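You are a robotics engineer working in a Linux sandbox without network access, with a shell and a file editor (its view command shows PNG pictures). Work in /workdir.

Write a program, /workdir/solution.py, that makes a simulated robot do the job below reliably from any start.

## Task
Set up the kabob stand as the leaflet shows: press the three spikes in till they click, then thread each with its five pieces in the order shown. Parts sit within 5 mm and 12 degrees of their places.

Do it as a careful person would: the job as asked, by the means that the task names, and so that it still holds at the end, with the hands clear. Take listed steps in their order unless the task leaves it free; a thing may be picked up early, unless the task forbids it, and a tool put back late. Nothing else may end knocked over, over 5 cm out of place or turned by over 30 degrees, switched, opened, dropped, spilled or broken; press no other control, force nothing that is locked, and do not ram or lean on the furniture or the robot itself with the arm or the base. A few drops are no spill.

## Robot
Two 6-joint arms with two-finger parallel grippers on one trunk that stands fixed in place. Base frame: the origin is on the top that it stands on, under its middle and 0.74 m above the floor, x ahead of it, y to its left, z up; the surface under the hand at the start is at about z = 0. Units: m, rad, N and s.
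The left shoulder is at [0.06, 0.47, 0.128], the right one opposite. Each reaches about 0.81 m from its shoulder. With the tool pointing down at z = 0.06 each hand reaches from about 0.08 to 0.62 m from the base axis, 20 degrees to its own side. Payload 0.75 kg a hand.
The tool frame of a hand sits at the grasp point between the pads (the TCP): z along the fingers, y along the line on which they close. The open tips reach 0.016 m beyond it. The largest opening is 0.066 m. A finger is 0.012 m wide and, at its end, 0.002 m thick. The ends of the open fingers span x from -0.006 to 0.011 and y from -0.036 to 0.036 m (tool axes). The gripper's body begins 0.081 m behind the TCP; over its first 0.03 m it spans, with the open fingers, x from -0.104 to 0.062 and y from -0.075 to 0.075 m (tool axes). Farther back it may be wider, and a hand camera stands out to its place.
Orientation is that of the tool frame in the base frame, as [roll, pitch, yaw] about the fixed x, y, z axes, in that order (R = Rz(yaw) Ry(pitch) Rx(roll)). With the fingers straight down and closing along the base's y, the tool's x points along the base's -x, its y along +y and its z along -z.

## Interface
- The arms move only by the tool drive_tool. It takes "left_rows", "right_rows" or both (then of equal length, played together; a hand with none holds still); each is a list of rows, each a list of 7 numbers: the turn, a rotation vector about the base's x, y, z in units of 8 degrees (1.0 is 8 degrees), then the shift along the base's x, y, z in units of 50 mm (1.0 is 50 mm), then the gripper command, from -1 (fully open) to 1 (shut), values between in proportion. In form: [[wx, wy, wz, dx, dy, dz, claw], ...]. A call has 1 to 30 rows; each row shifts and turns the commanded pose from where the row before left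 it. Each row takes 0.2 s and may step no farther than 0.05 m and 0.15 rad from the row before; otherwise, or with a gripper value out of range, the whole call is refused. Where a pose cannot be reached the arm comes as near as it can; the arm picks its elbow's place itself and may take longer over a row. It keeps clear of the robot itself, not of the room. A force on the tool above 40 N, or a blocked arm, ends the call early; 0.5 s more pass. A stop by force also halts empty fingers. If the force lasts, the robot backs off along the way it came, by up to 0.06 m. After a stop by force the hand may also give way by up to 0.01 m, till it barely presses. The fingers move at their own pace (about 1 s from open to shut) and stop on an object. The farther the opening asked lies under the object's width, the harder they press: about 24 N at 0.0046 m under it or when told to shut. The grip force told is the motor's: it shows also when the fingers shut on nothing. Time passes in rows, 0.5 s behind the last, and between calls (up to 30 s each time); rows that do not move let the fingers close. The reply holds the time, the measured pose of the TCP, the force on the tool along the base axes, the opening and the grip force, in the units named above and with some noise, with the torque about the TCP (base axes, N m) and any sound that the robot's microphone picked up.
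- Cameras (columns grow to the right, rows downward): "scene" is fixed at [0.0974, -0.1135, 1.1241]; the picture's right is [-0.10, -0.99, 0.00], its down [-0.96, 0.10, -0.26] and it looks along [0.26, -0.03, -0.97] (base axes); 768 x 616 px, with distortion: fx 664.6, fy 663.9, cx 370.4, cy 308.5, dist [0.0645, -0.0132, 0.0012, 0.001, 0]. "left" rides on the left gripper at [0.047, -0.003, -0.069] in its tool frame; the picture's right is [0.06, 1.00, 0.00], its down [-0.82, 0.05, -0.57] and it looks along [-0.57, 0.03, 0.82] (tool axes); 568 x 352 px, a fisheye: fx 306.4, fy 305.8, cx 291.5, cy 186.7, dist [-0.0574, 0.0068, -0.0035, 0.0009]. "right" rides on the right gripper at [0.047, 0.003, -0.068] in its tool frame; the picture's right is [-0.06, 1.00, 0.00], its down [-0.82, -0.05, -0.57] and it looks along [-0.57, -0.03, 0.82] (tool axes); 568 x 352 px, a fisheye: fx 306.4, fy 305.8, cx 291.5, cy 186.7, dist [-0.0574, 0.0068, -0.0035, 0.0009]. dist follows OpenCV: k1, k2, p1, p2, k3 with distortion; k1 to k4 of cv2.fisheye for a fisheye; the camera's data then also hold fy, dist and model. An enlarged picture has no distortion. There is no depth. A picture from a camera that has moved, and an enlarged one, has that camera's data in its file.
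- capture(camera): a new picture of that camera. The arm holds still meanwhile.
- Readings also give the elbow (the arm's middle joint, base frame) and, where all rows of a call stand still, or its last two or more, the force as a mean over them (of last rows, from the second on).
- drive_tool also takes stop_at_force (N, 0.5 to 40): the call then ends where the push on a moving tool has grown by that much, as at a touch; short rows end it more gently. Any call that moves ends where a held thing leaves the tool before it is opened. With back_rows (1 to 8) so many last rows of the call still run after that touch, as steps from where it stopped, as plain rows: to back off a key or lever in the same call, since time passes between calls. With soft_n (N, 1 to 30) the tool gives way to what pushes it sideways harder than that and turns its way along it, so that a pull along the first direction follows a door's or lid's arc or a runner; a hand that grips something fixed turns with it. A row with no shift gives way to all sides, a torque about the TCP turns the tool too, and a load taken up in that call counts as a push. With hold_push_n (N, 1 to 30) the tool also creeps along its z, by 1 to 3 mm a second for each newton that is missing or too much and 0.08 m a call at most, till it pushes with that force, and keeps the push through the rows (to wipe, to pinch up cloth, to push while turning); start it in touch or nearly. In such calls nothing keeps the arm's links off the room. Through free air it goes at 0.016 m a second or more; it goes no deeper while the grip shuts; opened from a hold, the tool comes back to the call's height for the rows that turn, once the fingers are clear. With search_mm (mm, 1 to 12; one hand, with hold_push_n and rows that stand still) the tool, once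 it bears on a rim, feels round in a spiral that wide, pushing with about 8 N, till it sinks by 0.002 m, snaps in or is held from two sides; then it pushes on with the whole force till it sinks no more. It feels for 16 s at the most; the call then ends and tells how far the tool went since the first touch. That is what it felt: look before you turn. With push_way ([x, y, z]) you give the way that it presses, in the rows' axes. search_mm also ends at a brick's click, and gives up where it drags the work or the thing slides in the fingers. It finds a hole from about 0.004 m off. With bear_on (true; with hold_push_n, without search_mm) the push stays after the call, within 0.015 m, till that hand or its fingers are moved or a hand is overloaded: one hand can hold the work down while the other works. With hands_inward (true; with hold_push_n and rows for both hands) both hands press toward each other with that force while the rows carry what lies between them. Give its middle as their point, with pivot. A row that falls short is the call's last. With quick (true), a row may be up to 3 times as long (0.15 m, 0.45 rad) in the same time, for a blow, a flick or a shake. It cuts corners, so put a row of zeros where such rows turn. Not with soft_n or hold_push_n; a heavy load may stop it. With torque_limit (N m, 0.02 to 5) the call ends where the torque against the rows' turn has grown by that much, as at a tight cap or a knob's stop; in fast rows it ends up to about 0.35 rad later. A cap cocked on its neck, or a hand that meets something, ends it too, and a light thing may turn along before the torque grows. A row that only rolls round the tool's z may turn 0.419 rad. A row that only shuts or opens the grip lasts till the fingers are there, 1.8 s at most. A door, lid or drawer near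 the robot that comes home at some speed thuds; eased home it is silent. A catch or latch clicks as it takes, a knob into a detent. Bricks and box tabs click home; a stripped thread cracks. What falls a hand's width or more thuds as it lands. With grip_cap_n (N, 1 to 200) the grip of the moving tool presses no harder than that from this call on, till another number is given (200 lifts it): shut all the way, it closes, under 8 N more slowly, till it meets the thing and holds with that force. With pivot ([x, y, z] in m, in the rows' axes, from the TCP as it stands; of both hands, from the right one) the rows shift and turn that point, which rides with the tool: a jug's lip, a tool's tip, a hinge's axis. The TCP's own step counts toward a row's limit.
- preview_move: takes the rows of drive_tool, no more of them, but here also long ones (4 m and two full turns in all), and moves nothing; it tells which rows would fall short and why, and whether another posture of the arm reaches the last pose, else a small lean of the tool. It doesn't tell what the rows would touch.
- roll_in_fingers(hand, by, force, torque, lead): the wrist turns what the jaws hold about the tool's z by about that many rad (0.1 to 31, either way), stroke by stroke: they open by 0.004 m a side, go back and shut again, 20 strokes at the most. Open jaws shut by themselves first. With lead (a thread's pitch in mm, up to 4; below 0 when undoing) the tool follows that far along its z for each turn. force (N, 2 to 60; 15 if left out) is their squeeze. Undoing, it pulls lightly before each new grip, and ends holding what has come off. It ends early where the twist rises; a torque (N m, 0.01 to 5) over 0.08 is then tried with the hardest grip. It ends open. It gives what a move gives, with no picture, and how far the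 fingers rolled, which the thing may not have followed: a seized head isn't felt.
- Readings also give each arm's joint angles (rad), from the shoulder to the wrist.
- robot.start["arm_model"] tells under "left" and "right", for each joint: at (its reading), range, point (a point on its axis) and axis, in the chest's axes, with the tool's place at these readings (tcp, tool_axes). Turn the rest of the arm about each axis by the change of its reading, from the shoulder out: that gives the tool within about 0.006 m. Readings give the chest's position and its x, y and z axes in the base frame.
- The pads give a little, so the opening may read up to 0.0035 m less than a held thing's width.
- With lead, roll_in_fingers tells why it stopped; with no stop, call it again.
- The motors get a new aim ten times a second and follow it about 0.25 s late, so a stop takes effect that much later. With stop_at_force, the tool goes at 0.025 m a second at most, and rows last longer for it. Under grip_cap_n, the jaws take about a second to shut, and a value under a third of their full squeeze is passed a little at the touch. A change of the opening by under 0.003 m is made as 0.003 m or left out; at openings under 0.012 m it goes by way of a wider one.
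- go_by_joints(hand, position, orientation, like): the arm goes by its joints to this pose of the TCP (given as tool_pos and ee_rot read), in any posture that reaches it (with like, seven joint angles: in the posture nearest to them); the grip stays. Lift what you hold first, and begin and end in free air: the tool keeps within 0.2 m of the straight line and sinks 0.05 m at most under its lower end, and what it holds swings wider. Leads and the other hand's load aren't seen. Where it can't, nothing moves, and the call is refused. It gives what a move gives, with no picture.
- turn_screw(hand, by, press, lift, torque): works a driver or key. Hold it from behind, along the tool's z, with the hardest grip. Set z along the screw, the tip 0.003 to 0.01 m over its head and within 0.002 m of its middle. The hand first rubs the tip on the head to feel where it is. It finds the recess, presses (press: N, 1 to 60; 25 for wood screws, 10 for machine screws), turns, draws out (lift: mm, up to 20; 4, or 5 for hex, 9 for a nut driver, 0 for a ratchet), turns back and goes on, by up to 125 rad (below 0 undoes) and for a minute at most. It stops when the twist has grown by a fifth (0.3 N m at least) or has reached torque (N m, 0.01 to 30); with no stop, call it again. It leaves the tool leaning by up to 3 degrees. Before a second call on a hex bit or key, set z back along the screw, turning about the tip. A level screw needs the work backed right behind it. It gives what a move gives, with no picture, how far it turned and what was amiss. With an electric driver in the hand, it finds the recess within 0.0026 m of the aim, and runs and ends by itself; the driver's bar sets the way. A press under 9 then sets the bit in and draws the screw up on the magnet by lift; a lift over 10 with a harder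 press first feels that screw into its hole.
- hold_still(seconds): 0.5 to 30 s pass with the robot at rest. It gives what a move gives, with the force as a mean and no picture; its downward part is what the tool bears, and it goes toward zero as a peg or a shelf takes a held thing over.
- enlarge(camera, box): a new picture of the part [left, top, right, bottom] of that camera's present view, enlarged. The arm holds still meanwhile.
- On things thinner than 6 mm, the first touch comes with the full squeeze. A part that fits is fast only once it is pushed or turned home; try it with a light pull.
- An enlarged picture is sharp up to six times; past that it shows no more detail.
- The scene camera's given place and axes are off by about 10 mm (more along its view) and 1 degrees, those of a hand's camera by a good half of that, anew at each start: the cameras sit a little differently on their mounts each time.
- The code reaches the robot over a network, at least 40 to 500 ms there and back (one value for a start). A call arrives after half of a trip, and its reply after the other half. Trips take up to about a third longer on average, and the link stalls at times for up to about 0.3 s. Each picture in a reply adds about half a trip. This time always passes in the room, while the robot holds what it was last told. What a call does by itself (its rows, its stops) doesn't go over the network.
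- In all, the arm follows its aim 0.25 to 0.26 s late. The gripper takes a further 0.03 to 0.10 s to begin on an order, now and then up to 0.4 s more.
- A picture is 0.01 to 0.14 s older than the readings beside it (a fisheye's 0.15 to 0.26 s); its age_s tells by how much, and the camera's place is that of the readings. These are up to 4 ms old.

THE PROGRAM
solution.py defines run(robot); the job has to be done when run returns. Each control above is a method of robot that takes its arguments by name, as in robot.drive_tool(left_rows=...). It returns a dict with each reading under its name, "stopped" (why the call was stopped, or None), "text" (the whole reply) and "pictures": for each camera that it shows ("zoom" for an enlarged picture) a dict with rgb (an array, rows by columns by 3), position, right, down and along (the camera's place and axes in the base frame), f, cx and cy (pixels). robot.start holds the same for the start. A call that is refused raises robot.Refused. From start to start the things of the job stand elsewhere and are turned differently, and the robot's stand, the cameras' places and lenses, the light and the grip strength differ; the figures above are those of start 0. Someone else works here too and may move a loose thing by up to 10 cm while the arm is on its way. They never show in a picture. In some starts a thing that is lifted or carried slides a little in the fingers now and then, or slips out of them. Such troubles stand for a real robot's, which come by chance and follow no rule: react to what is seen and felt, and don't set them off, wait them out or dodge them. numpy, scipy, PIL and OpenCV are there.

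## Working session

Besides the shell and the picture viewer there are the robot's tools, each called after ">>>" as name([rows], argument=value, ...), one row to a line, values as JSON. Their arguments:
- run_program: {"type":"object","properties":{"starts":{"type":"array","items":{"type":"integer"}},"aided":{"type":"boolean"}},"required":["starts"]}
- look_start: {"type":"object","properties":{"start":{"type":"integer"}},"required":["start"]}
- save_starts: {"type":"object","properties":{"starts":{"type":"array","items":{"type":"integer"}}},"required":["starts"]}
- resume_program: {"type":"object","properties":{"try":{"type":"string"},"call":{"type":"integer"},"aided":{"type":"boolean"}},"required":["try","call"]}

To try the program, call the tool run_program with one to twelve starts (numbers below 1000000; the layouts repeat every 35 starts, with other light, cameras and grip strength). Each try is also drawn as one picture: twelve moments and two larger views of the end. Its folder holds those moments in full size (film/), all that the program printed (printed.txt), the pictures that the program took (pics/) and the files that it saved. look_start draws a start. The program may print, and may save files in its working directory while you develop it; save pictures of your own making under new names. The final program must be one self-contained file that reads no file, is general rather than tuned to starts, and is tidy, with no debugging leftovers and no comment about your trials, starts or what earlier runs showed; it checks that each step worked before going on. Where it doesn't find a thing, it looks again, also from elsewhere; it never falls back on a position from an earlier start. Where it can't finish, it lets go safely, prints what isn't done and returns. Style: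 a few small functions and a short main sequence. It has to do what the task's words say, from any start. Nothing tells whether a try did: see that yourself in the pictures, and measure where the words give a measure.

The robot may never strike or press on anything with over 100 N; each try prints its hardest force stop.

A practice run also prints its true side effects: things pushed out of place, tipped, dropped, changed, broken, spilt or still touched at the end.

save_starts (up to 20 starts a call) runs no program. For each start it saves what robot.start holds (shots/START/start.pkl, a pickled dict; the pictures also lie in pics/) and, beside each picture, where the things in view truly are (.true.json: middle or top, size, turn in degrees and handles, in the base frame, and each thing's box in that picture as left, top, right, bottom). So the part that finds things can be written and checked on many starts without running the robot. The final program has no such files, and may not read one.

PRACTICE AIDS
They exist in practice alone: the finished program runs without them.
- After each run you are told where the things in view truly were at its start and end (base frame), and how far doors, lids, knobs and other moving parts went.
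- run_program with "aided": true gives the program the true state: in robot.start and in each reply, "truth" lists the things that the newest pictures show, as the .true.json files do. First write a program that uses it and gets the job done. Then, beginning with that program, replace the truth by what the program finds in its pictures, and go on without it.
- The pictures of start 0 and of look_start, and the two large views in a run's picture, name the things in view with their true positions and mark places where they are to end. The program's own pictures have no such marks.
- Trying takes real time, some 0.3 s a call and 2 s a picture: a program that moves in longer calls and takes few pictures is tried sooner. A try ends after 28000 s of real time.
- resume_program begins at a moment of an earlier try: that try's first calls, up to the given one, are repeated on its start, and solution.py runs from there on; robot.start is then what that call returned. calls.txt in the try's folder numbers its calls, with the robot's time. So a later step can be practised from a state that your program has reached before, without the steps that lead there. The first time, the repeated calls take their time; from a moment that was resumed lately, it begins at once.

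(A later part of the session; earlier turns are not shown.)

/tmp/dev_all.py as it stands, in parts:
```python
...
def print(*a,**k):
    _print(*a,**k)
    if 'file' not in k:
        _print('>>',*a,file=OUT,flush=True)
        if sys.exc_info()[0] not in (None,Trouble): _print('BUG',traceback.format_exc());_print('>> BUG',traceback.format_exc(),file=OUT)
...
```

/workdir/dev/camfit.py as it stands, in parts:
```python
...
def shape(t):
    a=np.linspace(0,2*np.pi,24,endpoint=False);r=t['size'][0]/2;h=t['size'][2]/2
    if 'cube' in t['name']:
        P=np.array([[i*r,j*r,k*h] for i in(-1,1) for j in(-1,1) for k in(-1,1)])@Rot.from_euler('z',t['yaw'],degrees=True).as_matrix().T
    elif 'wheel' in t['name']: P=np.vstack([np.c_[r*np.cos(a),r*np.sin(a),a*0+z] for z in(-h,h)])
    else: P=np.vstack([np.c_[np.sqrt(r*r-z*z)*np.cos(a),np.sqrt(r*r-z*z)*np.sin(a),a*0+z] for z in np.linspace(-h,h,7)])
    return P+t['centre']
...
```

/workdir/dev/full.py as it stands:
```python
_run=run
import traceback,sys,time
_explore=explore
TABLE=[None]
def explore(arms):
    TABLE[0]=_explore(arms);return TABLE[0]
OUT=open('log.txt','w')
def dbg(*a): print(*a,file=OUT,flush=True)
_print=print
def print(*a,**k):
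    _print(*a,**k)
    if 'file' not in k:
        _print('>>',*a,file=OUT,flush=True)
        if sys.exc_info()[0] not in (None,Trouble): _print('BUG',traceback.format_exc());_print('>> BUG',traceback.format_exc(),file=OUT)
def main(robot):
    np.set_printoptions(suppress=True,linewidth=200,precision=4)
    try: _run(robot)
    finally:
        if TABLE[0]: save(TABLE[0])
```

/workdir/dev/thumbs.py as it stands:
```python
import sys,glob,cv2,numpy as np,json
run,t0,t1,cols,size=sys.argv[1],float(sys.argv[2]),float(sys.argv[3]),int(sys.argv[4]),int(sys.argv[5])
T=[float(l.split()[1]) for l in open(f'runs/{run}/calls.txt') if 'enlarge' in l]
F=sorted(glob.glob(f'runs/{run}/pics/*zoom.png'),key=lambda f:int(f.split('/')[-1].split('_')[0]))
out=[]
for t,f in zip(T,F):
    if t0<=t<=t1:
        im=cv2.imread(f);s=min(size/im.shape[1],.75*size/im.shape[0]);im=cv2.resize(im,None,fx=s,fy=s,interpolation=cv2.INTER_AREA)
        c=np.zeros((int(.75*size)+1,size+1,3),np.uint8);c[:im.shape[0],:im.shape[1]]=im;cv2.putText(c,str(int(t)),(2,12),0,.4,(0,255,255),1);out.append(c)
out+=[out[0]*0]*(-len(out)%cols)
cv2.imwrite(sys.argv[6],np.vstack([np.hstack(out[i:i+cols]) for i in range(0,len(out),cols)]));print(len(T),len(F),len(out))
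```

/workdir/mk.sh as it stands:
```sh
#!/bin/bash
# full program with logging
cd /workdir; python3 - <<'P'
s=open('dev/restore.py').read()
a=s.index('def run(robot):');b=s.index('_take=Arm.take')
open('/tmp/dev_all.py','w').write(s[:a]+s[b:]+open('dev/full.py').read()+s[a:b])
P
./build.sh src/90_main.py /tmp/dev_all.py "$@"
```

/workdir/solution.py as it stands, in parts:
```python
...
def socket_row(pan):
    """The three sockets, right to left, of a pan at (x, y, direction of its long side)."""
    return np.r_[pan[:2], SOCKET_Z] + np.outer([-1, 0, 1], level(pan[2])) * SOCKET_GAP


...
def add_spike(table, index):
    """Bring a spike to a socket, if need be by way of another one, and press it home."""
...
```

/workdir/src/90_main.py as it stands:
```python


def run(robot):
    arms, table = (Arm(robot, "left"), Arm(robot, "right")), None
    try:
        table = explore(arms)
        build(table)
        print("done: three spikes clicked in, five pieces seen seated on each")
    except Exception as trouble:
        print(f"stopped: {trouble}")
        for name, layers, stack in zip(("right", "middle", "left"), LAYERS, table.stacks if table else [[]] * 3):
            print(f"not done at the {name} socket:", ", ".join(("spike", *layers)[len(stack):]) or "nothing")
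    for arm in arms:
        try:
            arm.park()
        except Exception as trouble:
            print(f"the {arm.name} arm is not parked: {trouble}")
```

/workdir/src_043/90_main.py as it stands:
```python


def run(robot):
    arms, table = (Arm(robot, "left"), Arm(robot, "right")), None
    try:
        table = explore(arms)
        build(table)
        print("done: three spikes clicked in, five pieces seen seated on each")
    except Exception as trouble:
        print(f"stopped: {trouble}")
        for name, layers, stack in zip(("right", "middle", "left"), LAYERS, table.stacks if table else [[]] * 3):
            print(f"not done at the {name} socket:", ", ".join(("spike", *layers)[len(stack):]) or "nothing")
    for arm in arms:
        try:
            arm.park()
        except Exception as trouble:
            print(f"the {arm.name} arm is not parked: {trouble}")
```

View /tmp/a.png

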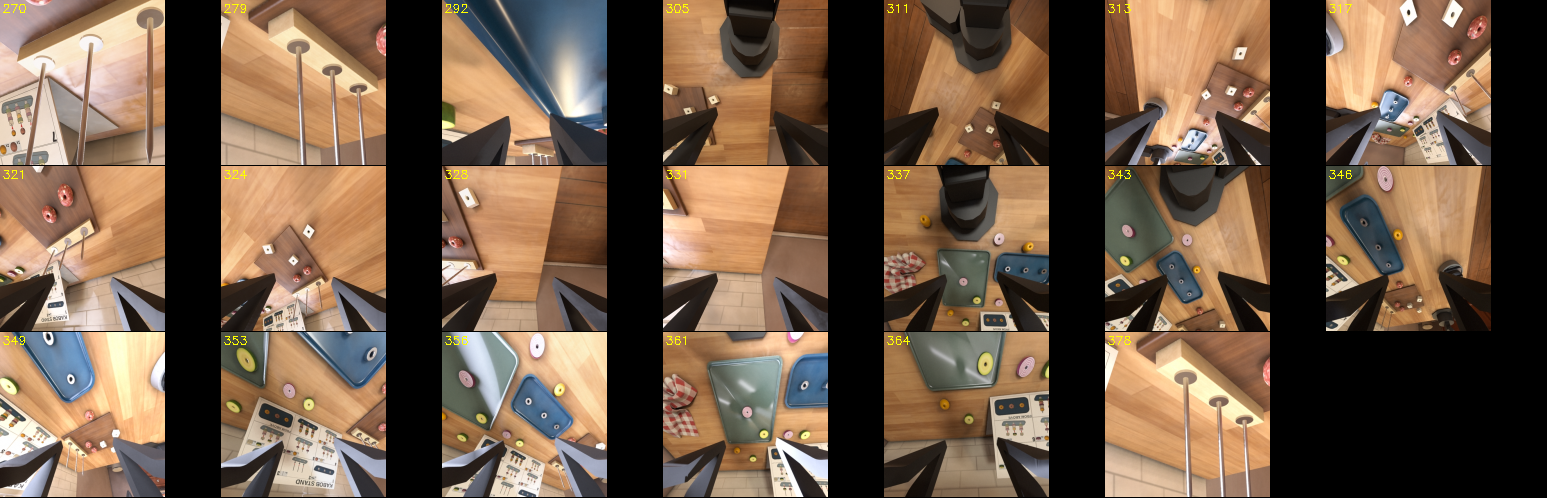

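View /tmp/b.png

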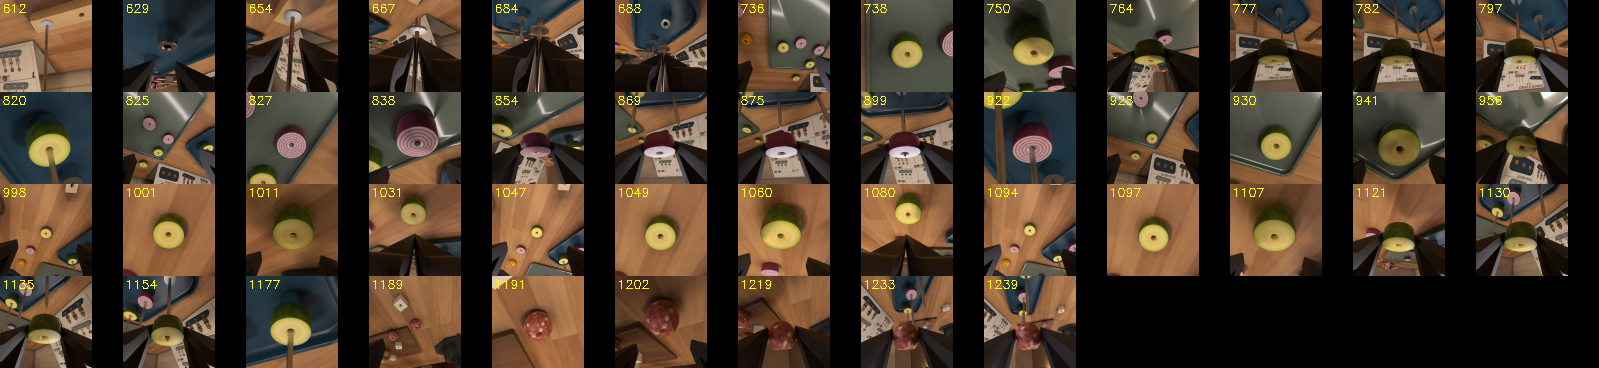

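>>> run_program(starts=[1263,1286,1264,1291,1288,1293,1261,1262,1267,1269])

```text
start 1263: the program ran to its end; ended at 1875 s after 1418 calls; force stops 0; side effects: none; picture: runs/045_start1263/film.png
truly, at the start (base frame, m): iron drip pan middle [0.403, -0.15, 0.013], turned -88.0 degrees; zucchini wheel middle [0.488, -0.363, 0.014], turned -97.0 degrees; beef meatball middle [0.282, 0.3, 0.028], turned -45.0 degrees; red onion wheel middle [0.263, -0.274, 0.009], turned 87.0 degrees; paneer cube middle [0.198, 0.079, 0.018], turned 117.0 degrees; yellow tomato middle [0.144, -0.336, 0.015], turned -78.0 degrees; red onion wheel middle [0.39, -0.435, 0.013], turned -88.0 degrees; paneer cube middle [0.391, 0.358, 0.013], turned 53.0 degrees; yellow tomato middle [0.308, -0.525, 0.019], turned 32.0 degrees; zucchini wheel middle [0.226, -0.494, 0.01], turned -23.0 degrees; beef meatball middle [0.397, 0.18, 0.028], turned -93.0 degrees; zucchini wheel middle [0.636, -0.446, 0.01], turned -150.0 degrees; beef meatball middle [0.235, 0.202, 0.028], turned -179.0 degrees; red onion wheel middle [0.329, -0.404, 0.013], turned 105.0 degrees; paneer cube middle [0.266, -0.034, 0.013], turned -51.0 degrees; yellow tomato middle [0.473, -0.49, 0.019], turned -81.0 degrees
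truly, at the end (base frame, m): iron drip pan middle [0.403, -0.15, 0.013], turned -88.0 degrees; zucchini wheel middle [0.402, -0.15, 0.11], turned -96.0 degrees; beef meatball middle [0.4, -0.07, 0.065], turned -36.0 degrees; red onion wheel middle [0.4, -0.07, 0.09], turned 85.0 degrees; paneer cube middle [0.403, -0.149, 0.058], turned -88.0 degrees; yellow tomato middle [0.4, -0.07, 0.138], turned 51.0 degrees; red onion wheel middle [0.405, -0.229, 0.09], turned -26.0 degrees; paneer cube middle [0.401, -0.07, 0.111], turned -89.0 degrees; yellow tomato middle [0.405, -0.23, 0.138], turned 123.0 degrees; zucchini wheel middle [0.4, -0.07, 0.039], turned 25.0 degrees; beef meatball middle [0.406, -0.229, 0.065], turned -94.0 degrees; zucchini wheel middle [0.405, -0.23, 0.039], turned -96.0 degrees; beef meatball middle [0.403, -0.15, 0.136], turned 128.0 degrees; red onion wheel middle [0.402, -0.15, 0.038], turned 129.0 degrees; paneer cube middle [0.405, -0.23, 0.111], turned -179.0 degrees; yellow tomato middle [0.402, -0.149, 0.085], turned -100.0 degrees
the fingers do not get down beside the zucchini
done: three spikes clicked in, five pieces seen seated on each

start 1286: the program ran to its end; ended at 1671 s after 1450 calls; force stops 0; side effects: none; picture: runs/045_start1286/film.png
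truly, at the start (base frame, m): iron drip pan middle [0.382, -0.182, 0.013], turned -90.0 degrees; zucchini wheel middle [0.488, -0.413, 0.014], turned -97.0 degrees; beef meatball middle [0.287, 0.083, 0.028], turned -143.0 degrees; red onion wheel middle [0.501, -0.332, 0.009], turned -98.0 degrees; paneer cube middle [0.212, 0.155, 0.013], turned -68.0 degrees; yellow tomato middle [0.261, -0.274, 0.015], turned -95.0 degrees; red onion wheel middle [0.39, -0.485, 0.013], turned -88.0 degrees; paneer cube middle [0.284, 0.143, 0.025], turned -141.0 degrees; yellow tomato middle [0.125, -0.306, 0.015], turned -47.0 degrees; zucchini wheel middle [0.515, -0.252, 0.01], turned -52.0 degrees; beef meatball middle [0.405, 0.116, 0.028], turned -83.0 degrees; zucchini wheel middle [0.606, -0.509, 0.01], turned -86.0 degrees; beef meatball middle [0.592, 0.098, 0.016], turned -130.0 degrees; red onion wheel middle [0.425, -0.572, 0.013], turned -161.0 degrees; paneer cube middle [0.504, -0.12, 0.013], turned -72.0 degrees; yellow tomato middle [0.255, -0.651, 0.015], turned 134.0 degrees
truly, at the end (base frame, m): iron drip pan middle [0.38, -0.184, 0.013], turned -90.0 degrees; zucchini wheel middle [0.38, -0.185, 0.11], turned 2.0 degrees; beef meatball middle [0.38, -0.264, 0.065], turned 147.0 degrees; red onion wheel middle [0.38, -0.104, 0.09], turned -99.0 degrees; paneer cube middle [0.38, -0.104, 0.111], turned -90.0 degrees; yellow tomato middle [0.38, -0.104, 0.138], turned -87.0 degrees; red onion wheel middle [0.38, -0.184, 0.038], turned -55.0 degrees; paneer cube middle [0.379, -0.184, 0.058], turned 180.0 degrees; zucchini wheel middle [0.38, -0.104, 0.039], turned -139.0 degrees; beef meatball middle [0.38, -0.103, 0.065], turned -155.0 degrees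; zucchini wheel middle [0.379, -0.264, 0.039], turned -52.0 degrees; beef meatball middle [0.38, -0.183, 0.136], turned -145.0 degrees; red onion wheel middle [0.379, -0.264, 0.09], turned -28.0 degrees; paneer cube middle [0.379, -0.264, 0.111], turned -90.0 degrees; yellow tomato middle [0.379, -0.263, 0.138], turned 162.0 degrees; steel spike middle [0.38, -0.104, 0.092], turned -140.0 degrees
the fingers do not get down beside the paneer
done: three spikes clicked in, five pieces seen seated on each

start 1264: the program ran to its end; ended at 2197 s after 1653 calls; force stops 0; side effects: none; picture: runs/045_start1264/film.png
truly, at the start (base frame, m): iron drip pan middle [0.311, -0.195, 0.013], turned -88.0 degrees; zucchini wheel middle [0.438, -0.413, 0.014], turned -97.0 degrees; beef meatball middle [0.46, 0.033, 0.016], turned -151.0 degrees; red onion wheel middle [0.281, -0.449, 0.013], turned 173.0 degrees; paneer cube middle [0.226, 0.299, 0.018], turned 61.0 degrees; yellow tomato middle [0.097, -0.237, 0.015], turned 37.0 degrees; red onion wheel middle [0.34, -0.485, 0.013], turned -88.0 degrees; paneer cube middle [0.179, 0.223, 0.019], turned 23.0 degrees; yellow tomato middle [0.218, -0.451, 0.019], turned 63.0 degrees; zucchini wheel middle [0.54, -0.528, 0.01], turned 51.0 degrees; beef meatball middle [0.368, 0.167, 0.028], turned -87.0 degrees; zucchini wheel middle [0.442, -0.234, 0.01], turned -79.0 degrees; beef meatball middle [0.177, 0.166, 0.016], turned -49.0 degrees; red onion wheel middle [0.148, -0.587, 0.009], turned 45.0 degrees; paneer cube middle [0.169, -0.218, 0.013], turned 146.0 degrees; yellow tomato middle [0.466, -0.658, 0.015], turned 86.0 degrees
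truly, at the end (base frame, m): iron drip pan middle [0.311, -0.195, 0.013], turned -88.0 degrees; zucchini wheel middle [0.311, -0.196, 0.11], turned -96.0 degrees; beef meatball middle [0.313, -0.276, 0.065], turned -180.0 degrees; red onion wheel middle [0.313, -0.275, 0.09], turned -124.0 degrees; paneer cube middle [0.308, -0.116, 0.111], turned -88.0 degrees; yellow tomato middle [0.311, -0.195, 0.085], turned -111.0 degrees; red onion wheel middle [0.311, -0.195, 0.038], turned -65.0 degrees; paneer cube middle [0.314, -0.276, 0.111], turned -179.0 degrees; yellow tomato middle [0.308, -0.116, 0.138], turned 151.0 degrees; zucchini wheel middle [0.313, -0.275, 0.039], turned 85.0 degrees; beef meatball middle [0.311, -0.195, 0.136], turned -88.0 degrees; zucchini wheel middle [0.309, -0.116, 0.039], turned -175.0 degrees; beef meatball middle [0.309, -0.115, 0.065], turned 100.0 degrees; red onion wheel middle [0.309, -0.116, 0.09], turned 84.0 degrees; paneer cube middle [0.311, -0.195, 0.058], turned 1.0 degrees; yellow tomato middle [0.313, -0.276, 0.138], turned -139.0 degrees
the zucchini has moved
the fingers do not get down beside the meatball
the fingers do not get down beside the meatball
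the fingers do not get down beside the meatball
done: three spikes clicked in, five pieces seen seated on each

start 1291: the program ran to its end; ended at 2214 s after 1555 calls; force stops 0; side effects: none; picture: runs/045_start1291/film.png
truly, at the start (base frame, m): iron drip pan middle [0.351, -0.148, 0.013], turned -76.0 degrees; zucchini wheel middle [0.434, -0.439, 0.014], turned -100.0 degrees; beef meatball middle [0.539, 0.23, 0.016], turned -43.0 degrees; red onion wheel middle [0.276, -0.435, 0.013], turned 13.0 degrees; paneer cube middle [0.199, -0.014, 0.013], turned -147.0 degrees; yellow tomato middle [0.189, -0.238, 0.015], turned 35.0 degrees; red onion wheel middle [0.332, -0.506, 0.013], turned -91.0 degrees; paneer cube middle [0.167, 0.298, 0.015], turned -137.0 degrees; yellow tomato middle [0.179, -0.393, 0.015], turned -62.0 degrees; zucchini wheel middle [0.54, -0.594, 0.01], turned 64.0 degrees; beef meatball middle [0.358, 0.173, 0.028], turned -86.0 degrees; zucchini wheel middle [0.399, -0.576, 0.014], turned -169.0 degrees; beef meatball middle [0.26, 0.243, 0.028], turned -66.0 degrees; red onion wheel middle [0.394, -0.496, 0.013], turned -98.0 degrees; paneer cube middle [0.27, 0.139, 0.025], turned -72.0 degrees; yellow tomato middle [0.283, -0.585, 0.019], turned -115.0 degrees
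truly, at the end (base frame, m): iron drip pan middle [0.35, -0.148, 0.013], turned -76.0 degrees; zucchini wheel middle [0.33, -0.07, 0.039], turned -143.0 degrees; beef meatball middle [0.35, -0.147, 0.136], turned -98.0 degrees; red onion wheel middle [0.33, -0.071, 0.09], turned 142.0 degrees; paneer cube middle [0.371, -0.226, 0.111], turned -166.0 degrees; yellow tomato middle [0.35, -0.148, 0.085], turned -63.0 degrees; red onion wheel middle [0.351, -0.148, 0.038], turned -95.0 degrees; paneer cube middle [0.33, -0.07, 0.111], turned -166.0 degrees; yellow tomato middle [0.33, -0.07, 0.138], turned 5.0 degrees; zucchini wheel middle [0.371, -0.225, 0.039], turned 177.0 degrees; beef meatball middle [0.371, -0.224, 0.065], turned -82.0 degrees; zucchini wheel middle [0.35, -0.148, 0.11], turned -129.0 degrees; beef meatball middle [0.331, -0.071, 0.065], turned -34.0 degrees; red onion wheel middle [0.371, -0.225, 0.09], turned -41.0 degrees; paneer cube middle [0.351, -0.147, 0.058], turned -166.0 degrees; yellow tomato middle [0.37, -0.225, 0.138], turned -20.0 degrees
the right arm was stopped on its way: stopped in row 7 (right hand): the held thing left the tool; the commanded pose is now the measured one
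the onion is not on its spike; looking again
the fingers do not get down beside the tomato
done: three spikes clicked in, five pieces seen seated on each

start 1288: the program ran to its end; ended at 2083 s after 1468 calls; force stops 0; side effects: none; picture: runs/045_start1288/film.png
truly, at the start (base frame, m): iron drip pan middle [0.363, 0.211, 0.013], turned -95.0 degrees; zucchini wheel middle [0.488, -0.063, 0.014], turned -97.0 degrees; beef meatball middle [0.26, 0.646, 0.028], turned 139.0 degrees; red onion wheel middle [0.183, 0.091, 0.009], turned 19.0 degrees; paneer cube middle [0.348, 0.534, 0.025], turned 132.0 degrees; yellow tomato middle [0.196, -0.058, 0.015], turned 137.0 degrees; red onion wheel middle [0.39, -0.135, 0.013], turned -88.0 degrees; paneer cube middle [0.248, 0.307, 0.013], turned 136.0 degrees; yellow tomato middle [0.387, -0.286, 0.015], turned -48.0 degrees; zucchini wheel middle [0.563, -0.12, 0.01], turned -9.0 degrees; beef meatball middle [0.409, 0.531, 0.028], turned -90.0 degrees; zucchini wheel middle [0.32, 0.034, 0.01], turned -99.0 degrees; beef meatball middle [0.491, 0.151, 0.016], turned 52.0 degrees; red onion wheel middle [0.134, -0.231, 0.009], turned -117.0 degrees; paneer cube middle [0.269, 0.508, 0.025], turned 16.0 degrees; yellow tomato middle [0.341, -0.207, 0.019], turned -83.0 degrees
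truly, at the end (base frame, m): iron drip pan middle [0.363, 0.211, 0.013], turned -95.0 degrees; zucchini wheel middle [0.356, 0.131, 0.039], turned -73.0 degrees; beef meatball middle [0.371, 0.291, 0.065], turned 113.0 degrees; red onion wheel middle [0.371, 0.29, 0.09], turned 77.0 degrees; paneer cube middle [0.371, 0.29, 0.111], turned 84.0 degrees; yellow tomato middle [0.355, 0.131, 0.138], turned -169.0 degrees; red onion wheel middle [0.364, 0.211, 0.038], turned -28.0 degrees; paneer cube middle [0.355, 0.131, 0.111], turned 174.0 degrees; yellow tomato middle [0.37, 0.29, 0.138], turned -20.0 degrees; zucchini wheel middle [0.371, 0.29, 0.039], turned 107.0 degrees; beef meatball middle [0.363, 0.211, 0.136], turned -116.0 degrees; zucchini wheel middle [0.363, 0.211, 0.11], turned -87.0 degrees; beef meatball middle [0.357, 0.131, 0.065], turned 104.0 degrees; red onion wheel middle [0.356, 0.13, 0.09], turned -28.0 degrees; paneer cube middle [0.364, 0.211, 0.058], turned -96.0 degrees; yellow tomato middle [0.363, 0.21, 0.085], turned -23.0 degrees
the onion has moved
done: three spikes clicked in, five pieces seen seated on each

start 1293: the program ran to its end; ended at 1984 s after 1473 calls; force stops 0; side effects: none; picture: runs/045_start1293/film.png
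truly, at the start (base frame, m): iron drip pan middle [0.366, 0.102, 0.013], turned -94.0 degrees; zucchini wheel middle [0.485, -0.157, 0.014], turned -97.0 degrees; beef meatball middle [0.486, 0.239, 0.016], turned -112.0 degrees; red onion wheel middle [0.194, 0.023, 0.009], turned -120.0 degrees; paneer cube middle [0.589, 0.51, 0.013], turned 143.0 degrees; yellow tomato middle [0.287, -0.377, 0.015], turned 113.0 degrees; red onion wheel middle [0.387, -0.229, 0.013], turned -88.0 degrees; paneer cube middle [0.384, 0.312, 0.025], turned -176.0 degrees; yellow tomato middle [0.503, -0.42, 0.015], turned 139.0 degrees; zucchini wheel middle [0.495, 0.087, 0.01], turned 0.0 degrees; beef meatball middle [0.42, 0.395, 0.028], turned -88.0 degrees; zucchini wheel middle [0.613, -0.235, 0.01], turned 11.0 degrees; beef meatball middle [0.261, 0.306, 0.028], turned -32.0 degrees; red onion wheel middle [0.406, -0.408, 0.009], turned -137.0 degrees; paneer cube middle [0.291, 0.55, 0.013], turned 94.0 degrees; yellow tomato middle [0.276, -0.241, 0.019], turned 24.0 degrees
truly, at the end (base frame, m): iron drip pan middle [0.365, 0.103, 0.013], turned -94.0 degrees; zucchini wheel middle [0.366, 0.103, 0.11], turned -89.0 degrees; beef meatball middle [0.359, 0.023, 0.065], turned -21.0 degrees; red onion wheel middle [0.365, 0.102, 0.038], turned -13.0 degrees; paneer cube middle [0.365, 0.103, 0.058], turned 85.0 degrees; yellow tomato middle [0.371, 0.182, 0.138], turned 141.0 degrees; red onion wheel middle [0.371, 0.182, 0.09], turned -66.0 degrees; paneer cube middle [0.359, 0.023, 0.111], turned -95.0 degrees; yellow tomato middle [0.359, 0.023, 0.138], turned -126.0 degrees; zucchini wheel middle [0.37, 0.182, 0.039], turned 39.0 degrees; beef meatball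 middle [0.371, 0.182, 0.065], turned -38.0 degrees; zucchini wheel middle [0.359, 0.023, 0.039], turned 58.0 degrees; beef meatball middle [0.365, 0.103, 0.136], turned -17.0 degrees; red onion wheel middle [0.36, 0.023, 0.09], turned -56.0 degrees; paneer cube middle [0.371, 0.182, 0.111], turned 86.0 degrees; yellow tomato middle [0.365, 0.103, 0.085], turned 144.0 degrees
done: three spikes clicked in, five pieces seen seated on each

start 1261: the program ran to its end; ended at 2469 s after 1632 calls; force stops 0; side effects: none; picture: runs/045_start1261/film.png
truly, at the start (base frame, m): iron drip pan middle [0.345, -0.105, 0.013], turned -83.0 degrees; zucchini wheel middle [0.488, -0.363, 0.014], turned -97.0 degrees; beef meatball middle [0.6, 0.224, 0.016], turned 121.0 degrees; red onion wheel middle [0.419, -0.595, 0.009], turned 114.0 degrees; paneer cube middle [0.2, 0.097, 0.013], turned -5.0 degrees; yellow tomato middle [0.655, -0.372, 0.015], turned 98.0 degrees; red onion wheel middle [0.39, -0.435, 0.013], turned -88.0 degrees; paneer cube middle [0.438, 0.338, 0.018], turned 137.0 degrees; yellow tomato middle [0.335, -0.438, 0.019], turned -109.0 degrees; zucchini wheel middle [0.317, -0.298, 0.01], turned 8.0 degrees; beef meatball middle [0.39, 0.207, 0.028], turned -94.0 degrees; zucchini wheel middle [0.49, -0.079, 0.01], turned -92.0 degrees; beef meatball middle [0.539, 0.297, 0.016], turned -99.0 degrees; red onion wheel middle [0.467, -0.191, 0.009], turned -10.0 degrees; paneer cube middle [0.308, 0.278, 0.025], turned -136.0 degrees; yellow tomato middle [0.517, -0.484, 0.019], turned -54.0 degrees
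truly, at the end (base frame, m): iron drip pan middle [0.345, -0.104, 0.013], turned -83.0 degrees; zucchini wheel middle [0.345, -0.104, 0.11], turned -115.0 degrees; beef meatball middle [0.345, -0.105, 0.136], turned 139.0 degrees; red onion wheel middle [0.355, -0.183, 0.09], turned -148.0 degrees; paneer cube middle [0.346, -0.104, 0.058], turned -84.0 degrees; yellow tomato middle [0.336, -0.025, 0.138], turned 115.0 degrees; red onion wheel middle [0.345, -0.105, 0.038], turned -61.0 degrees; paneer cube middle [0.336, -0.024, 0.111], turned 8.0 degrees; yellow tomato middle [0.346, -0.104, 0.085], turned -81.0 degrees; zucchini wheel middle [0.355, -0.183, 0.039], turned -51.0 degrees; beef meatball middle [0.355, -0.183, 0.065], turned -109.0 degrees; zucchini wheel middle [0.335, -0.025, 0.039], turned -152.0 degrees; beef meatball middle [0.336, -0.025, 0.065], turned -166.0 degrees; red onion wheel middle [0.335, -0.025, 0.09], turned 22.0 degrees; paneer cube middle [0.354, -0.184, 0.111], turned 97.0 degrees; yellow tomato middle [0.355, -0.184, 0.138], turned -37.0 degrees
the zucchini does not go onto its spike
the zucchini is not on its spike; looking again
a zucchini is not where it was seen; looking again
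done: three spikes clicked in, five pieces seen seated on each

start 1262: the program ran to its end; ended at 2095 s after 1646 calls; force stops 0; side effects: none; picture: runs/045_start1262/film.png
truly, at the start (base frame, m): iron drip pan middle [0.39, -0.142, 0.013], turned -88.0 degrees; zucchini wheel middle [0.484, -0.355, 0.014], turned -101.0 degrees; beef meatball middle [0.274, 0.049, 0.016], turned -145.0 degrees; red onion wheel middle [0.501, -0.135, 0.009], turned 165.0 degrees; paneer cube middle [0.262, 0.264, 0.025], turned 178.0 degrees; yellow tomato middle [0.264, -0.37, 0.019], turned -168.0 degrees; red onion wheel middle [0.382, -0.421, 0.013], turned -92.0 degrees; paneer cube middle [0.324, 0.234, 0.025], turned -149.0 degrees; yellow tomato middle [0.331, -0.55, 0.015], turned 14.0 degrees; zucchini wheel middle [0.504, -0.431, 0.014], turned 45.0 degrees; beef meatball middle [0.408, 0.203, 0.028], turned -88.0 degrees; zucchini wheel middle [0.689, -0.446, 0.01], turned -76.0 degrees; beef meatball middle [0.261, -0.132, 0.016], turned 101.0 degrees; red onion wheel middle [0.316, -0.486, 0.013], turned -21.0 degrees; paneer cube middle [0.364, 0.291, 0.025], turned 30.0 degrees; yellow tomato middle [0.569, -0.561, 0.015], turned -157.0 degrees
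truly, at the end (base frame, m): iron drip pan middle [0.39, -0.142, 0.013], turned -88.0 degrees; zucchini wheel middle [0.387, -0.063, 0.039], turned -152.0 degrees; beef meatball middle [0.391, -0.142, 0.136], turned 168.0 degrees; red onion wheel middle [0.388, -0.062, 0.09], turned -93.0 degrees; paneer cube middle [0.393, -0.222, 0.111], turned 3.0 degrees; yellow tomato middle [0.387, -0.063, 0.138], turned -171.0 degrees; red onion wheel middle [0.39, -0.142, 0.038], turned -153.0 degrees; paneer cube middle [0.391, -0.143, 0.058], turned 92.0 degrees; yellow tomato middle [0.39, -0.143, 0.085], turned 25.0 degrees; zucchini wheel middle [0.39, -0.143, 0.11], turned 88.0 degrees; beef meatball middle [0.388, -0.062, 0.065], turned -79.0 degrees; zucchini wheel middle [0.394, -0.221, 0.039], turned -48.0 degrees; beef meatball middle [0.394, -0.222, 0.065], turned 62.0 degrees; red onion wheel middle [0.393, -0.223, 0.09], turned 66.0 degrees; paneer cube middle [0.387, -0.062, 0.111], turned 3.0 degrees; yellow tomato middle [0.393, -0.222, 0.138], turned -109.0 degrees
the tomato has left its place in the hand
the right arm was stopped on its way: stopped in row 11 (right hand): the held thing left the tool; the commanded pose is now the measured one
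the paneer is not on its spike; looking again
done: three spikes clicked in, five pieces seen seated on each

start 1267: the program ran to its end; ended at 2336 s after 1492 calls; force stops 0; side effects: none; picture: runs/045_start1267/film.png
truly, at the start (base frame, m): iron drip pan middle [0.374, 0.08, 0.013], turned -90.0 degrees; zucchini wheel middle [0.488, -0.163, 0.014], turned -97.0 degrees; beef meatball middle [0.322, 0.552, 0.016], turned 116.0 degrees; red onion wheel middle [0.606, -0.217, 0.009], turned 144.0 degrees; paneer cube middle [0.229, 0.21, 0.013], turned -131.0 degrees; yellow tomato middle [0.216, 0.129, 0.015], turned -9.0 degrees; red onion wheel middle [0.39, -0.235, 0.013], turned -88.0 degrees; paneer cube middle [0.431, 0.544, 0.013], turned -55.0 degrees; yellow tomato middle [0.13, -0.137, 0.015], turned -45.0 degrees; zucchini wheel middle [0.252, -0.045, 0.01], turned -11.0 degrees; beef meatball middle [0.409, 0.382, 0.028], turned -91.0 degrees; zucchini wheel middle [0.671, -0.315, 0.01], turned -8.0 degrees; beef meatball middle [0.487, 0.001, 0.016], turned 142.0 degrees; red onion wheel middle [0.486, -0.265, 0.013], turned 48.0 degrees; paneer cube middle [0.505, 0.18, 0.013], turned 64.0 degrees; yellow tomato middle [0.203, -0.112, 0.015], turned 111.0 degrees
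truly, at the end (base frame, m): iron drip pan middle [0.374, 0.08, 0.013], turned -90.0 degrees; zucchini wheel middle [0.373, 0.08, 0.11], turned -132.0 degrees; beef meatball middle [0.374, 0.159, 0.065], turned 65.0 degrees; red onion wheel middle [0.373, 0.08, 0.038], turned -57.0 degrees; paneer cube middle [0.373, 0.08, 0.058], turned -90.0 degrees; yellow tomato middle [0.374, 0.159, 0.138], turned 93.0 degrees; red onion wheel middle [0.374, 0.16, 0.09], turned -73.0 degrees; paneer cube middle [0.373, 0.16, 0.111], turned -89.0 degrees; yellow tomato middle [0.374, 0.0, 0.138], turned -48.0 degrees; zucchini wheel middle [0.374, 0.16, 0.039], turned 13.0 degrees; beef meatball middle [0.375, 0.08, 0.136], turned -85.0 degrees; zucchini wheel middle [0.374, 0.001, 0.039], turned 21.0 degrees; beef meatball middle [0.373, 0.0, 0.065], turned 177.0 degrees; red onion wheel middle [0.374, 0.001, 0.09], turned 119.0 degrees; paneer cube middle [0.374, 0.0, 0.111], turned -180.0 degrees; yellow tomato middle [0.374, 0.08, 0.085], turned -140.0 degrees
the paneer has moved
the right arm was stopped on its way: stopped in row 5 (right hand): the held thing left the tool; the commanded pose is now the measured one
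the zucchini is not on its spike; looking again
done: three spikes clicked in, five pieces seen seated on each

start 1269: the program ran to its end; ended at 1712 s after 1043 calls; force stops 0; side effects: none; picture: runs/045_start1269/film.png
truly, at the start (base frame, m): iron drip pan middle [0.398, -0.058, 0.013], turned -79.0 degrees; zucchini wheel middle [0.488, -0.313, 0.014], turned -97.0 degrees; beef meatball middle [0.597, 0.184, 0.016], turned -166.0 degrees; red onion wheel middle [0.504, -0.245, 0.009], turned 125.0 degrees; paneer cube middle [0.402, 0.37, 0.025], turned 157.0 degrees; yellow tomato middle [0.148, -0.278, 0.015], turned 13.0 degrees; red onion wheel middle [0.39, -0.385, 0.013], turned -88.0 degrees; paneer cube middle [0.272, -0.009, 0.013], turned -107.0 degrees; yellow tomato middle [0.325, -0.362, 0.019], turned -141.0 degrees; zucchini wheel middle [0.251, -0.538, 0.01], turned -149.0 degrees; beef meatball middle [0.397, 0.256, 0.028], turned -90.0 degrees; zucchini wheel middle [0.322, -0.434, 0.014], turned -89.0 degrees; beef meatball middle [0.569, 0.374, 0.016], turned 54.0 degrees; red onion wheel middle [0.503, -0.459, 0.013], turned 151.0 degrees; paneer cube middle [0.261, -0.068, 0.013], turned 116.0 degrees; yellow tomato middle [0.407, -0.548, 0.015], turned -166.0 degrees
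truly, at the end (base frame, m): iron drip pan middle [0.397, -0.058, 0.013], turned -79.0 degrees; zucchini wheel middle [0.488, -0.313, 0.014], turned -97.0 degrees; beef meatball middle [0.597, 0.184, 0.016], turned -166.0 degrees; red onion wheel middle [0.504, -0.245, 0.009], turned 125.0 degrees; paneer cube middle [0.398, 0.371, 0.025], turned 157.0 degrees; yellow tomato middle [0.148, -0.278, 0.015], turned 13.0 degrees; red onion wheel middle [0.39, -0.385, 0.013], turned -88.0 degrees; paneer cube middle [0.272, -0.009, 0.013], turned -107.0 degrees; yellow tomato middle [0.325, -0.362, 0.019], turned -141.0 degrees; zucchini wheel middle [0.251, -0.538, 0.01], turned -149.0 degrees; beef meatball middle [0.393, 0.257, 0.028], turned -90.0 degrees; zucchini wheel middle [0.322, -0.434, 0.014], turned -89.0 degrees; beef meatball middle [0.569, 0.374, 0.016], turned 54.0 degrees; red onion wheel middle [0.503, -0.459, 0.013], turned 151.0 degrees; paneer cube middle [0.261, -0.068, 0.013], turned 116.0 degrees; yellow tomato middle [0.407, -0.548, 0.015], turned -166.0 degrees
the spike has left its place in the hand; looking again
no arm can bring a spike to the pan; looking again
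no arm can bring a spike to the pan; looking again
no arm can bring a spike to the pan; looking again
no arm can bring a spike to the pan; looking again
no arm can bring a spike to the pan; looking again
no arm can bring a spike to the pan; looking again
no arm can bring a spike to the pan; looking again
no arm can bring a spike to the pan; looking again
no arm can bring a spike to the pan; looking again
no arm can bring a spike to the pan; looking again
stopped: no arm can bring a spike to the pan
not done at the right socket: zucchini, meatball, onion, paneer, tomato
not done at the middle socket: onion, paneer, tomato, zucchini, meatball
not done at the left socket: spike, zucchini, meatball, onion, paneer, tomato
```

```bash
cd /workdir && md5sum solution.py && ls runs/045_start1269/film && python3 dev/thumbs.py 045_start1269 470 790 10 155 /tmp/a.png; python3 - <<'P'
import cv2,numpy as np,glob
out=[]
for r in ('045_start1269','045_start1286'):
    im=cv2.imread(sorted(glob.glob(f'runs/{r}/film/*.png'))[-1]);h,w=im.shape[:2]
    out.append(cv2.resize(im[int(.05*h):int(.65*h),int(.15*w):int(.75*w)],(750,600),interpolation=cv2.INTER_CUBIC))
cv2.imwrite('/tmp/b.png',np.hstack(out))
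P
```

```text
64480cfb6ecf03f5a8948cfe2abed471  solution.py
00_0s.png
01_48s.png
02_86s.png
03_153s.png
04_250s.png
05_368s.png
06_591s.png
07_767s.png
08_963s.png
09_1185s.png
10_1383s.png
11_1712s.png
265 265 40
```

View /tmp/a.png

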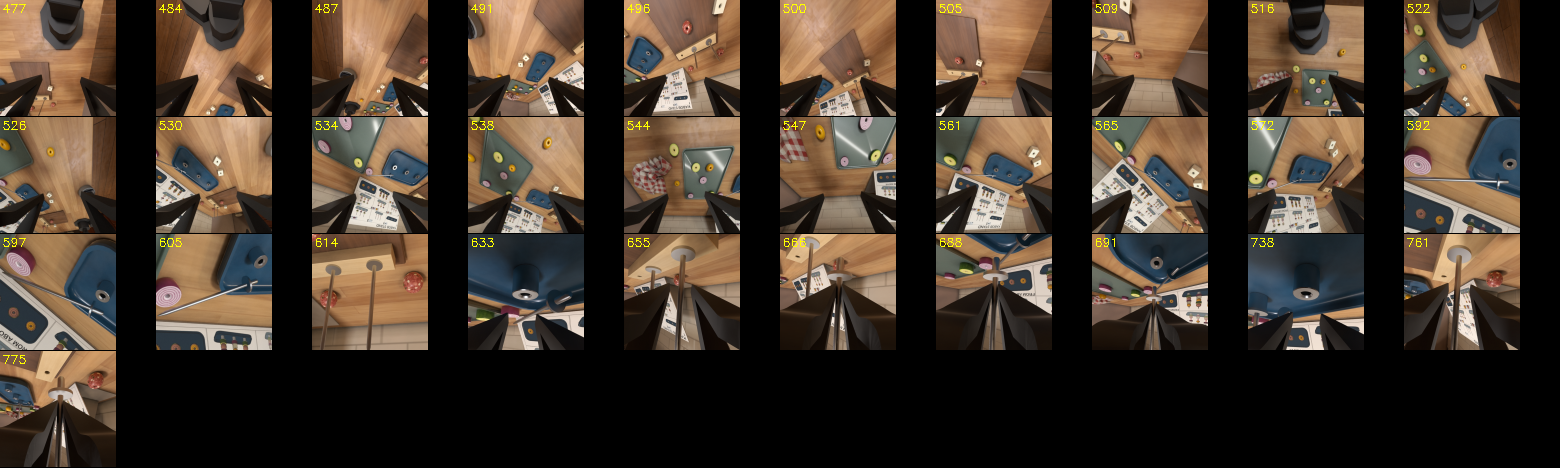

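View /tmp/b.png

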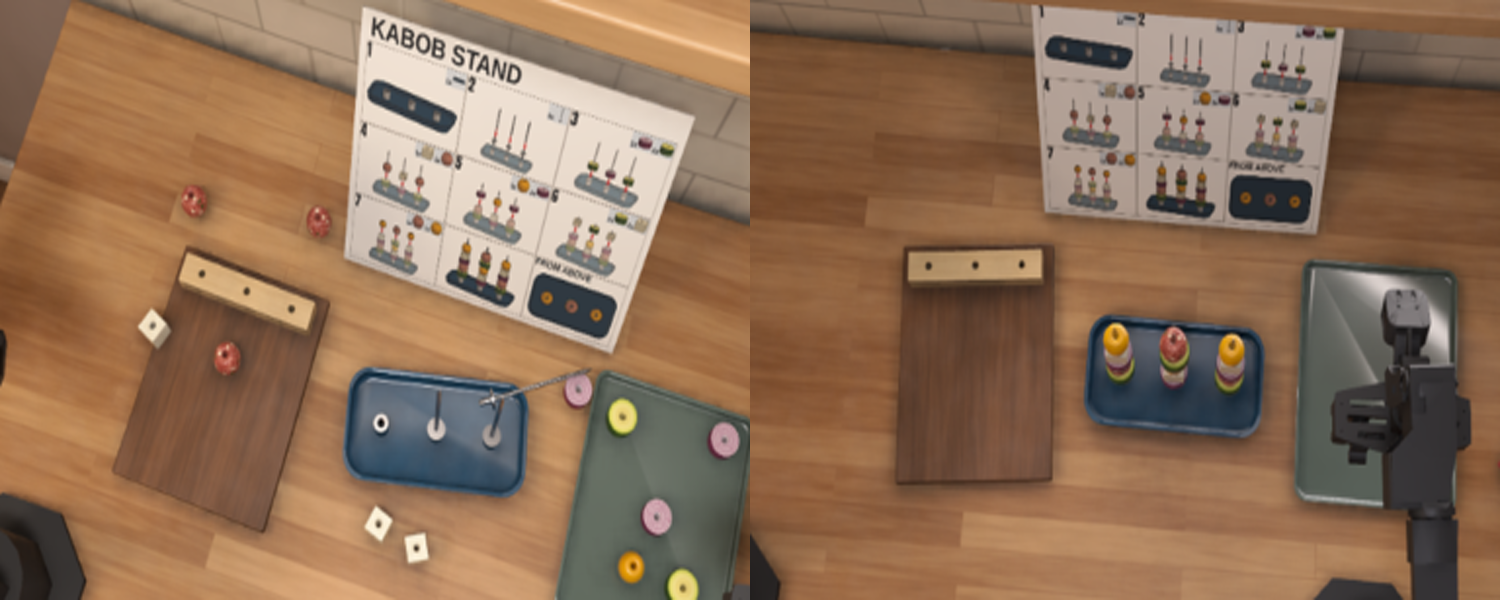

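```bash
cd /workdir && python3 dev/thumbs.py 045_start1269 340 476 6 255 /tmp/a.png; awk '$2>385 && $2<478 {printf "%s:%s:%s ", $1,$2,substr($4,1,2)}' runs/045_start1269/calls.txt; echo; awk '$2>555 && $2<616 {printf "%s:%s:%s ", $1,$2,substr($4,1,2)}' runs/045_start1269/calls.txt; cat dev/frompics.py
```

```text
265 265 6
240:385.4:dr 241:386.7:ho 242:387.0:en 243:390.1:ho 244:390.4:en 245:392.3:dr 246:393.3:dr 247:394.3:dr 248:395.3:dr 249:396.4:dr 250:397.4:dr 251:398.5:dr 252:399.6:dr 253:400.6:dr 254:402.0:dr 255:403.4:dr 256:404.9:dr 257:423.0:dr 258:424.4:dr 259:425.6:dr 260:426.9:dr 261:428.1:dr 262:429.5:dr 263:430.7:dr 264:432.0:dr 265:433.2:dr 266:434.4:dr 267:435.6:dr 268:436.8:dr 269:438.1:dr 270:439.4:dr 271:440.6:dr 272:441.9:dr 273:443.1:dr 274:444.3:dr 275:445.5:dr 276:446.7:dr 277:448.0:dr 278:449.2:dr 279:450.4:dr 280:451.7:dr 281:454.5:dr 282:455.6:dr 283:456.9:dr 284:458.4:dr 285:459.6:dr 286:460.9:ho 287:461.2:en 288:463.8:dr 289:464.9:dr 290:466.2:dr 291:467.4:dr 292:470.2:dr 293:476.2:dr 294:477.5:ho 295:477.8:en 
343:559.7:dr 344:561.0:ho 345:561.3:en 346:563.9:dr 347:565.2:ho 348:565.6:en 349:569.7:dr 350:570.9:dr 351:572.3:ho 352:572.6:en 353:590.7:dr 354:592.1:ho 355:592.4:en 356:595.9:dr 357:597.3:ho 358:597.6:en 359:602.6:dr 360:603.8:dr 361:605.1:ho 362:605.5:en 363:610.5:dr 364:612.7:dr 365:614.0:ho 366:614.3:en import sys,glob,re;sys.path.insert(0,'dev')
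from far1 import *
def pic_view(run,n,like,side='left'):
    "a View with its true pose, for a run that left no views.pkl"
    t=table_of(like);arm=t.arms[side=='right'];P=pic(f'runs/{run}/pics/{n:03d}_zoom.png')
    h=[l for l in open(f'runs/{run}/log.txt') if l.startswith(side)][0];g=[np.array([float(x) for x in s.split()]) for s in re.findall(r'\[([^\]]*)\]',h)]
    arm.errors=np.r_[np.radians(g[0]),g[1]/1000,np.radians(g[2])]
    told=camera_pose(P)@inv(arm.mount);best=None
    for l in open(f'runs/{run}/drives.txt'):
        if l.split()[1]!=side[0]: continue
        g=re.findall(r'\[([^\]]*)\]',l);d=norm(np.array([float(x) for x in g[0].split()])/1000-told[:3,3])
        if best is None or d<best[0]: best=(d,[float(x) for x in g[4].split(',')],float(l.split(']')[4].split()[0]))
    arm.take({'t':0,'stopped':None,side+'_grip_force':0,'text':'',side+'_width':best[2],side+'_wrist_force':[0,0,0],side+'_tool_pos':told[:3,3],side+'_ee_rot':Rotation.from_matrix(told[:3,:3]).as_euler('xyz'),side+'_joint angles':best[1]})
    v=View(P,views(like).D[60 if side=='right' else 55]['wood']);v.T=arm.true_camera(arm.joints,v.told);v.tool=arm.tool
    for s in (1,-1): v.hide(at(arm.tool,(FINGER+[0,best[2]/2,0])*[1,s,1]))
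    return v
if __name__=='__main__':
    from sock4 import *
    S=socket_row(np.array([0.3349,-0.1783,1.579]));ims=[]
    import os
    ns=[322,398]+[n for n in range(520,560) if os.path.exists(f'runs/041_start1237/pics/{n}_zoom.png') and json.load(open(f'runs/041_start1237/pics/{n}_zoom.json'))['position'][2]<0.07][:1]
    for n,k in zip(ns,(1,1,2)):
        v=pic_view('041_start1237',n,'040_start1237');im=None
        for e,col in zip(variants(v),((0,0,255),(255,0,0),(0,255,0))):
            T,a=run_fit(e,S[k]+lattice((0.02,0.02,0),0.005));print(n,((T[:3,3]-S[k])*1000).round(1),round(a,2));im=draw(v,at(T,circle(SOCKET_R)),name=None,col=col,im=im)
        ims.append(im[100:420,100:500])
    mont(ims,3,.85)
```

View /tmp/a.png

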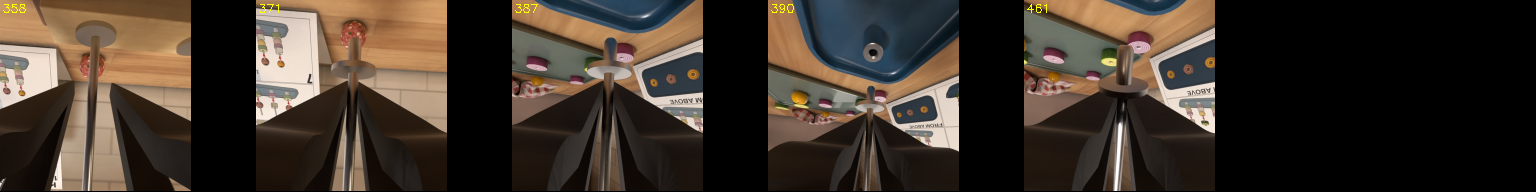

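```bash
cd /workdir && python3 dev/thumbs.py 045_start1269 320 357 3 500 /tmp/b.png; python3 dev/thumbs.py 045_start1269 386 476 3 500 /tmp/a.png; python3 -c "
import cv2,numpy as np
cv2.imwrite('/tmp/a.png',np.vstack([cv2.imread('/tmp/b.png')[:376],cv2.imread('/tmp/a.png')]))"; awk '$2>300 && $2<386 && /enl/ {printf "%s:%s ", $1,$2}' runs/045_start1269/calls.txt; cat > /tmp/probe.py <<'P'
def run(robot):
    r=robot.start
    print(r['text'][:900] if 'text' in r else r.keys())
P
cp /tmp/probe.py solution.py
```

```text
265 265 3
265 265 3
192:314.8 195:319.5 207:338.1 221:358.3 232:371.3 
```

View /tmp/a.png

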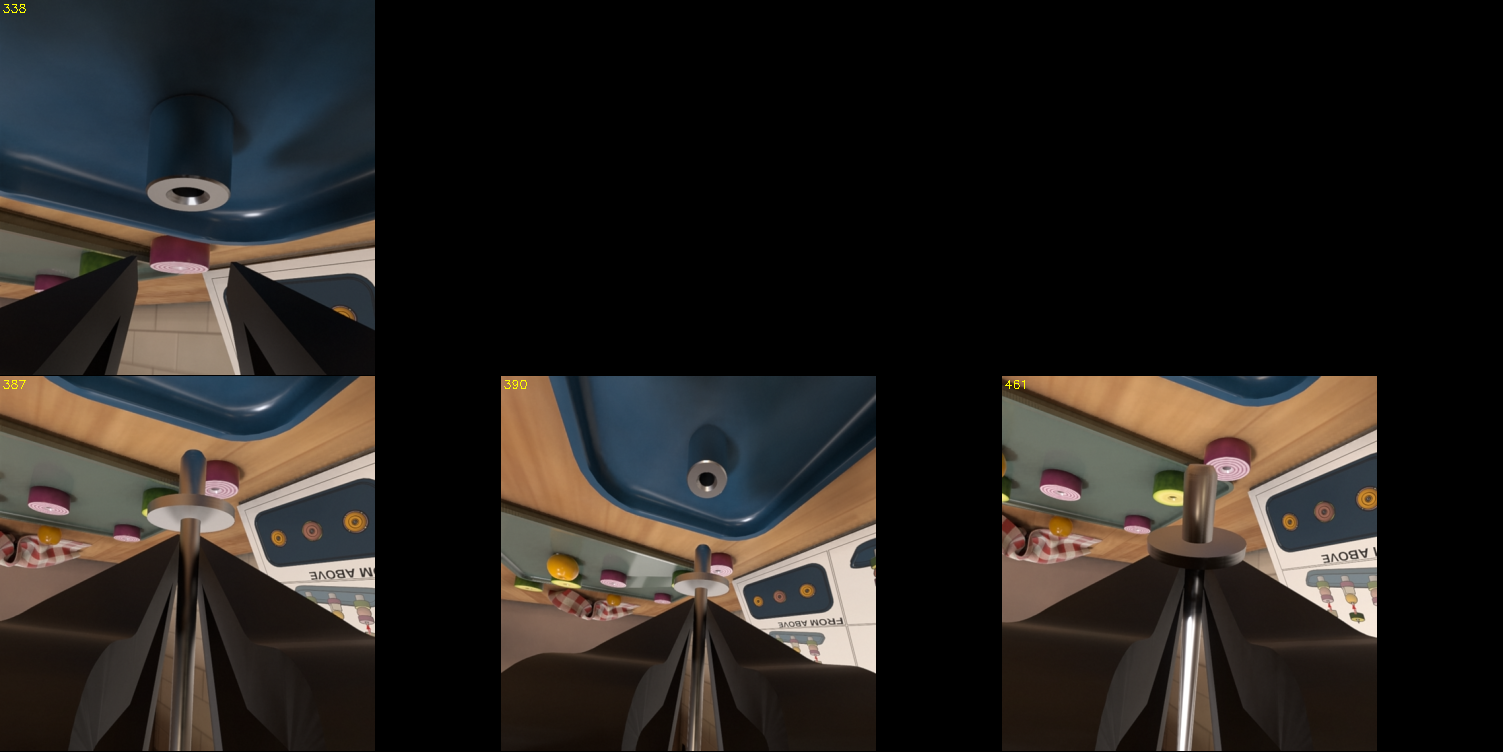

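```bash
cd /workdir && cat > /tmp/only_spikes.py <<'P'
def build(table):
    rack = np.mean([spike.place for spike in table.spikes], 0)
    for index in np.argsort(-norm(socket_row(table.pan) - rack, axis=1)):
        add_spike(table, index)
P
./mk.sh /tmp/only_spikes.py; tail -4 solution.py
```

```text
def build(table):
    rack = np.mean([spike.place for spike in table.spikes], 0)
    for index in np.argsort(-norm(socket_row(table.pan) - rack, axis=1)):
        add_spike(table, index)
```

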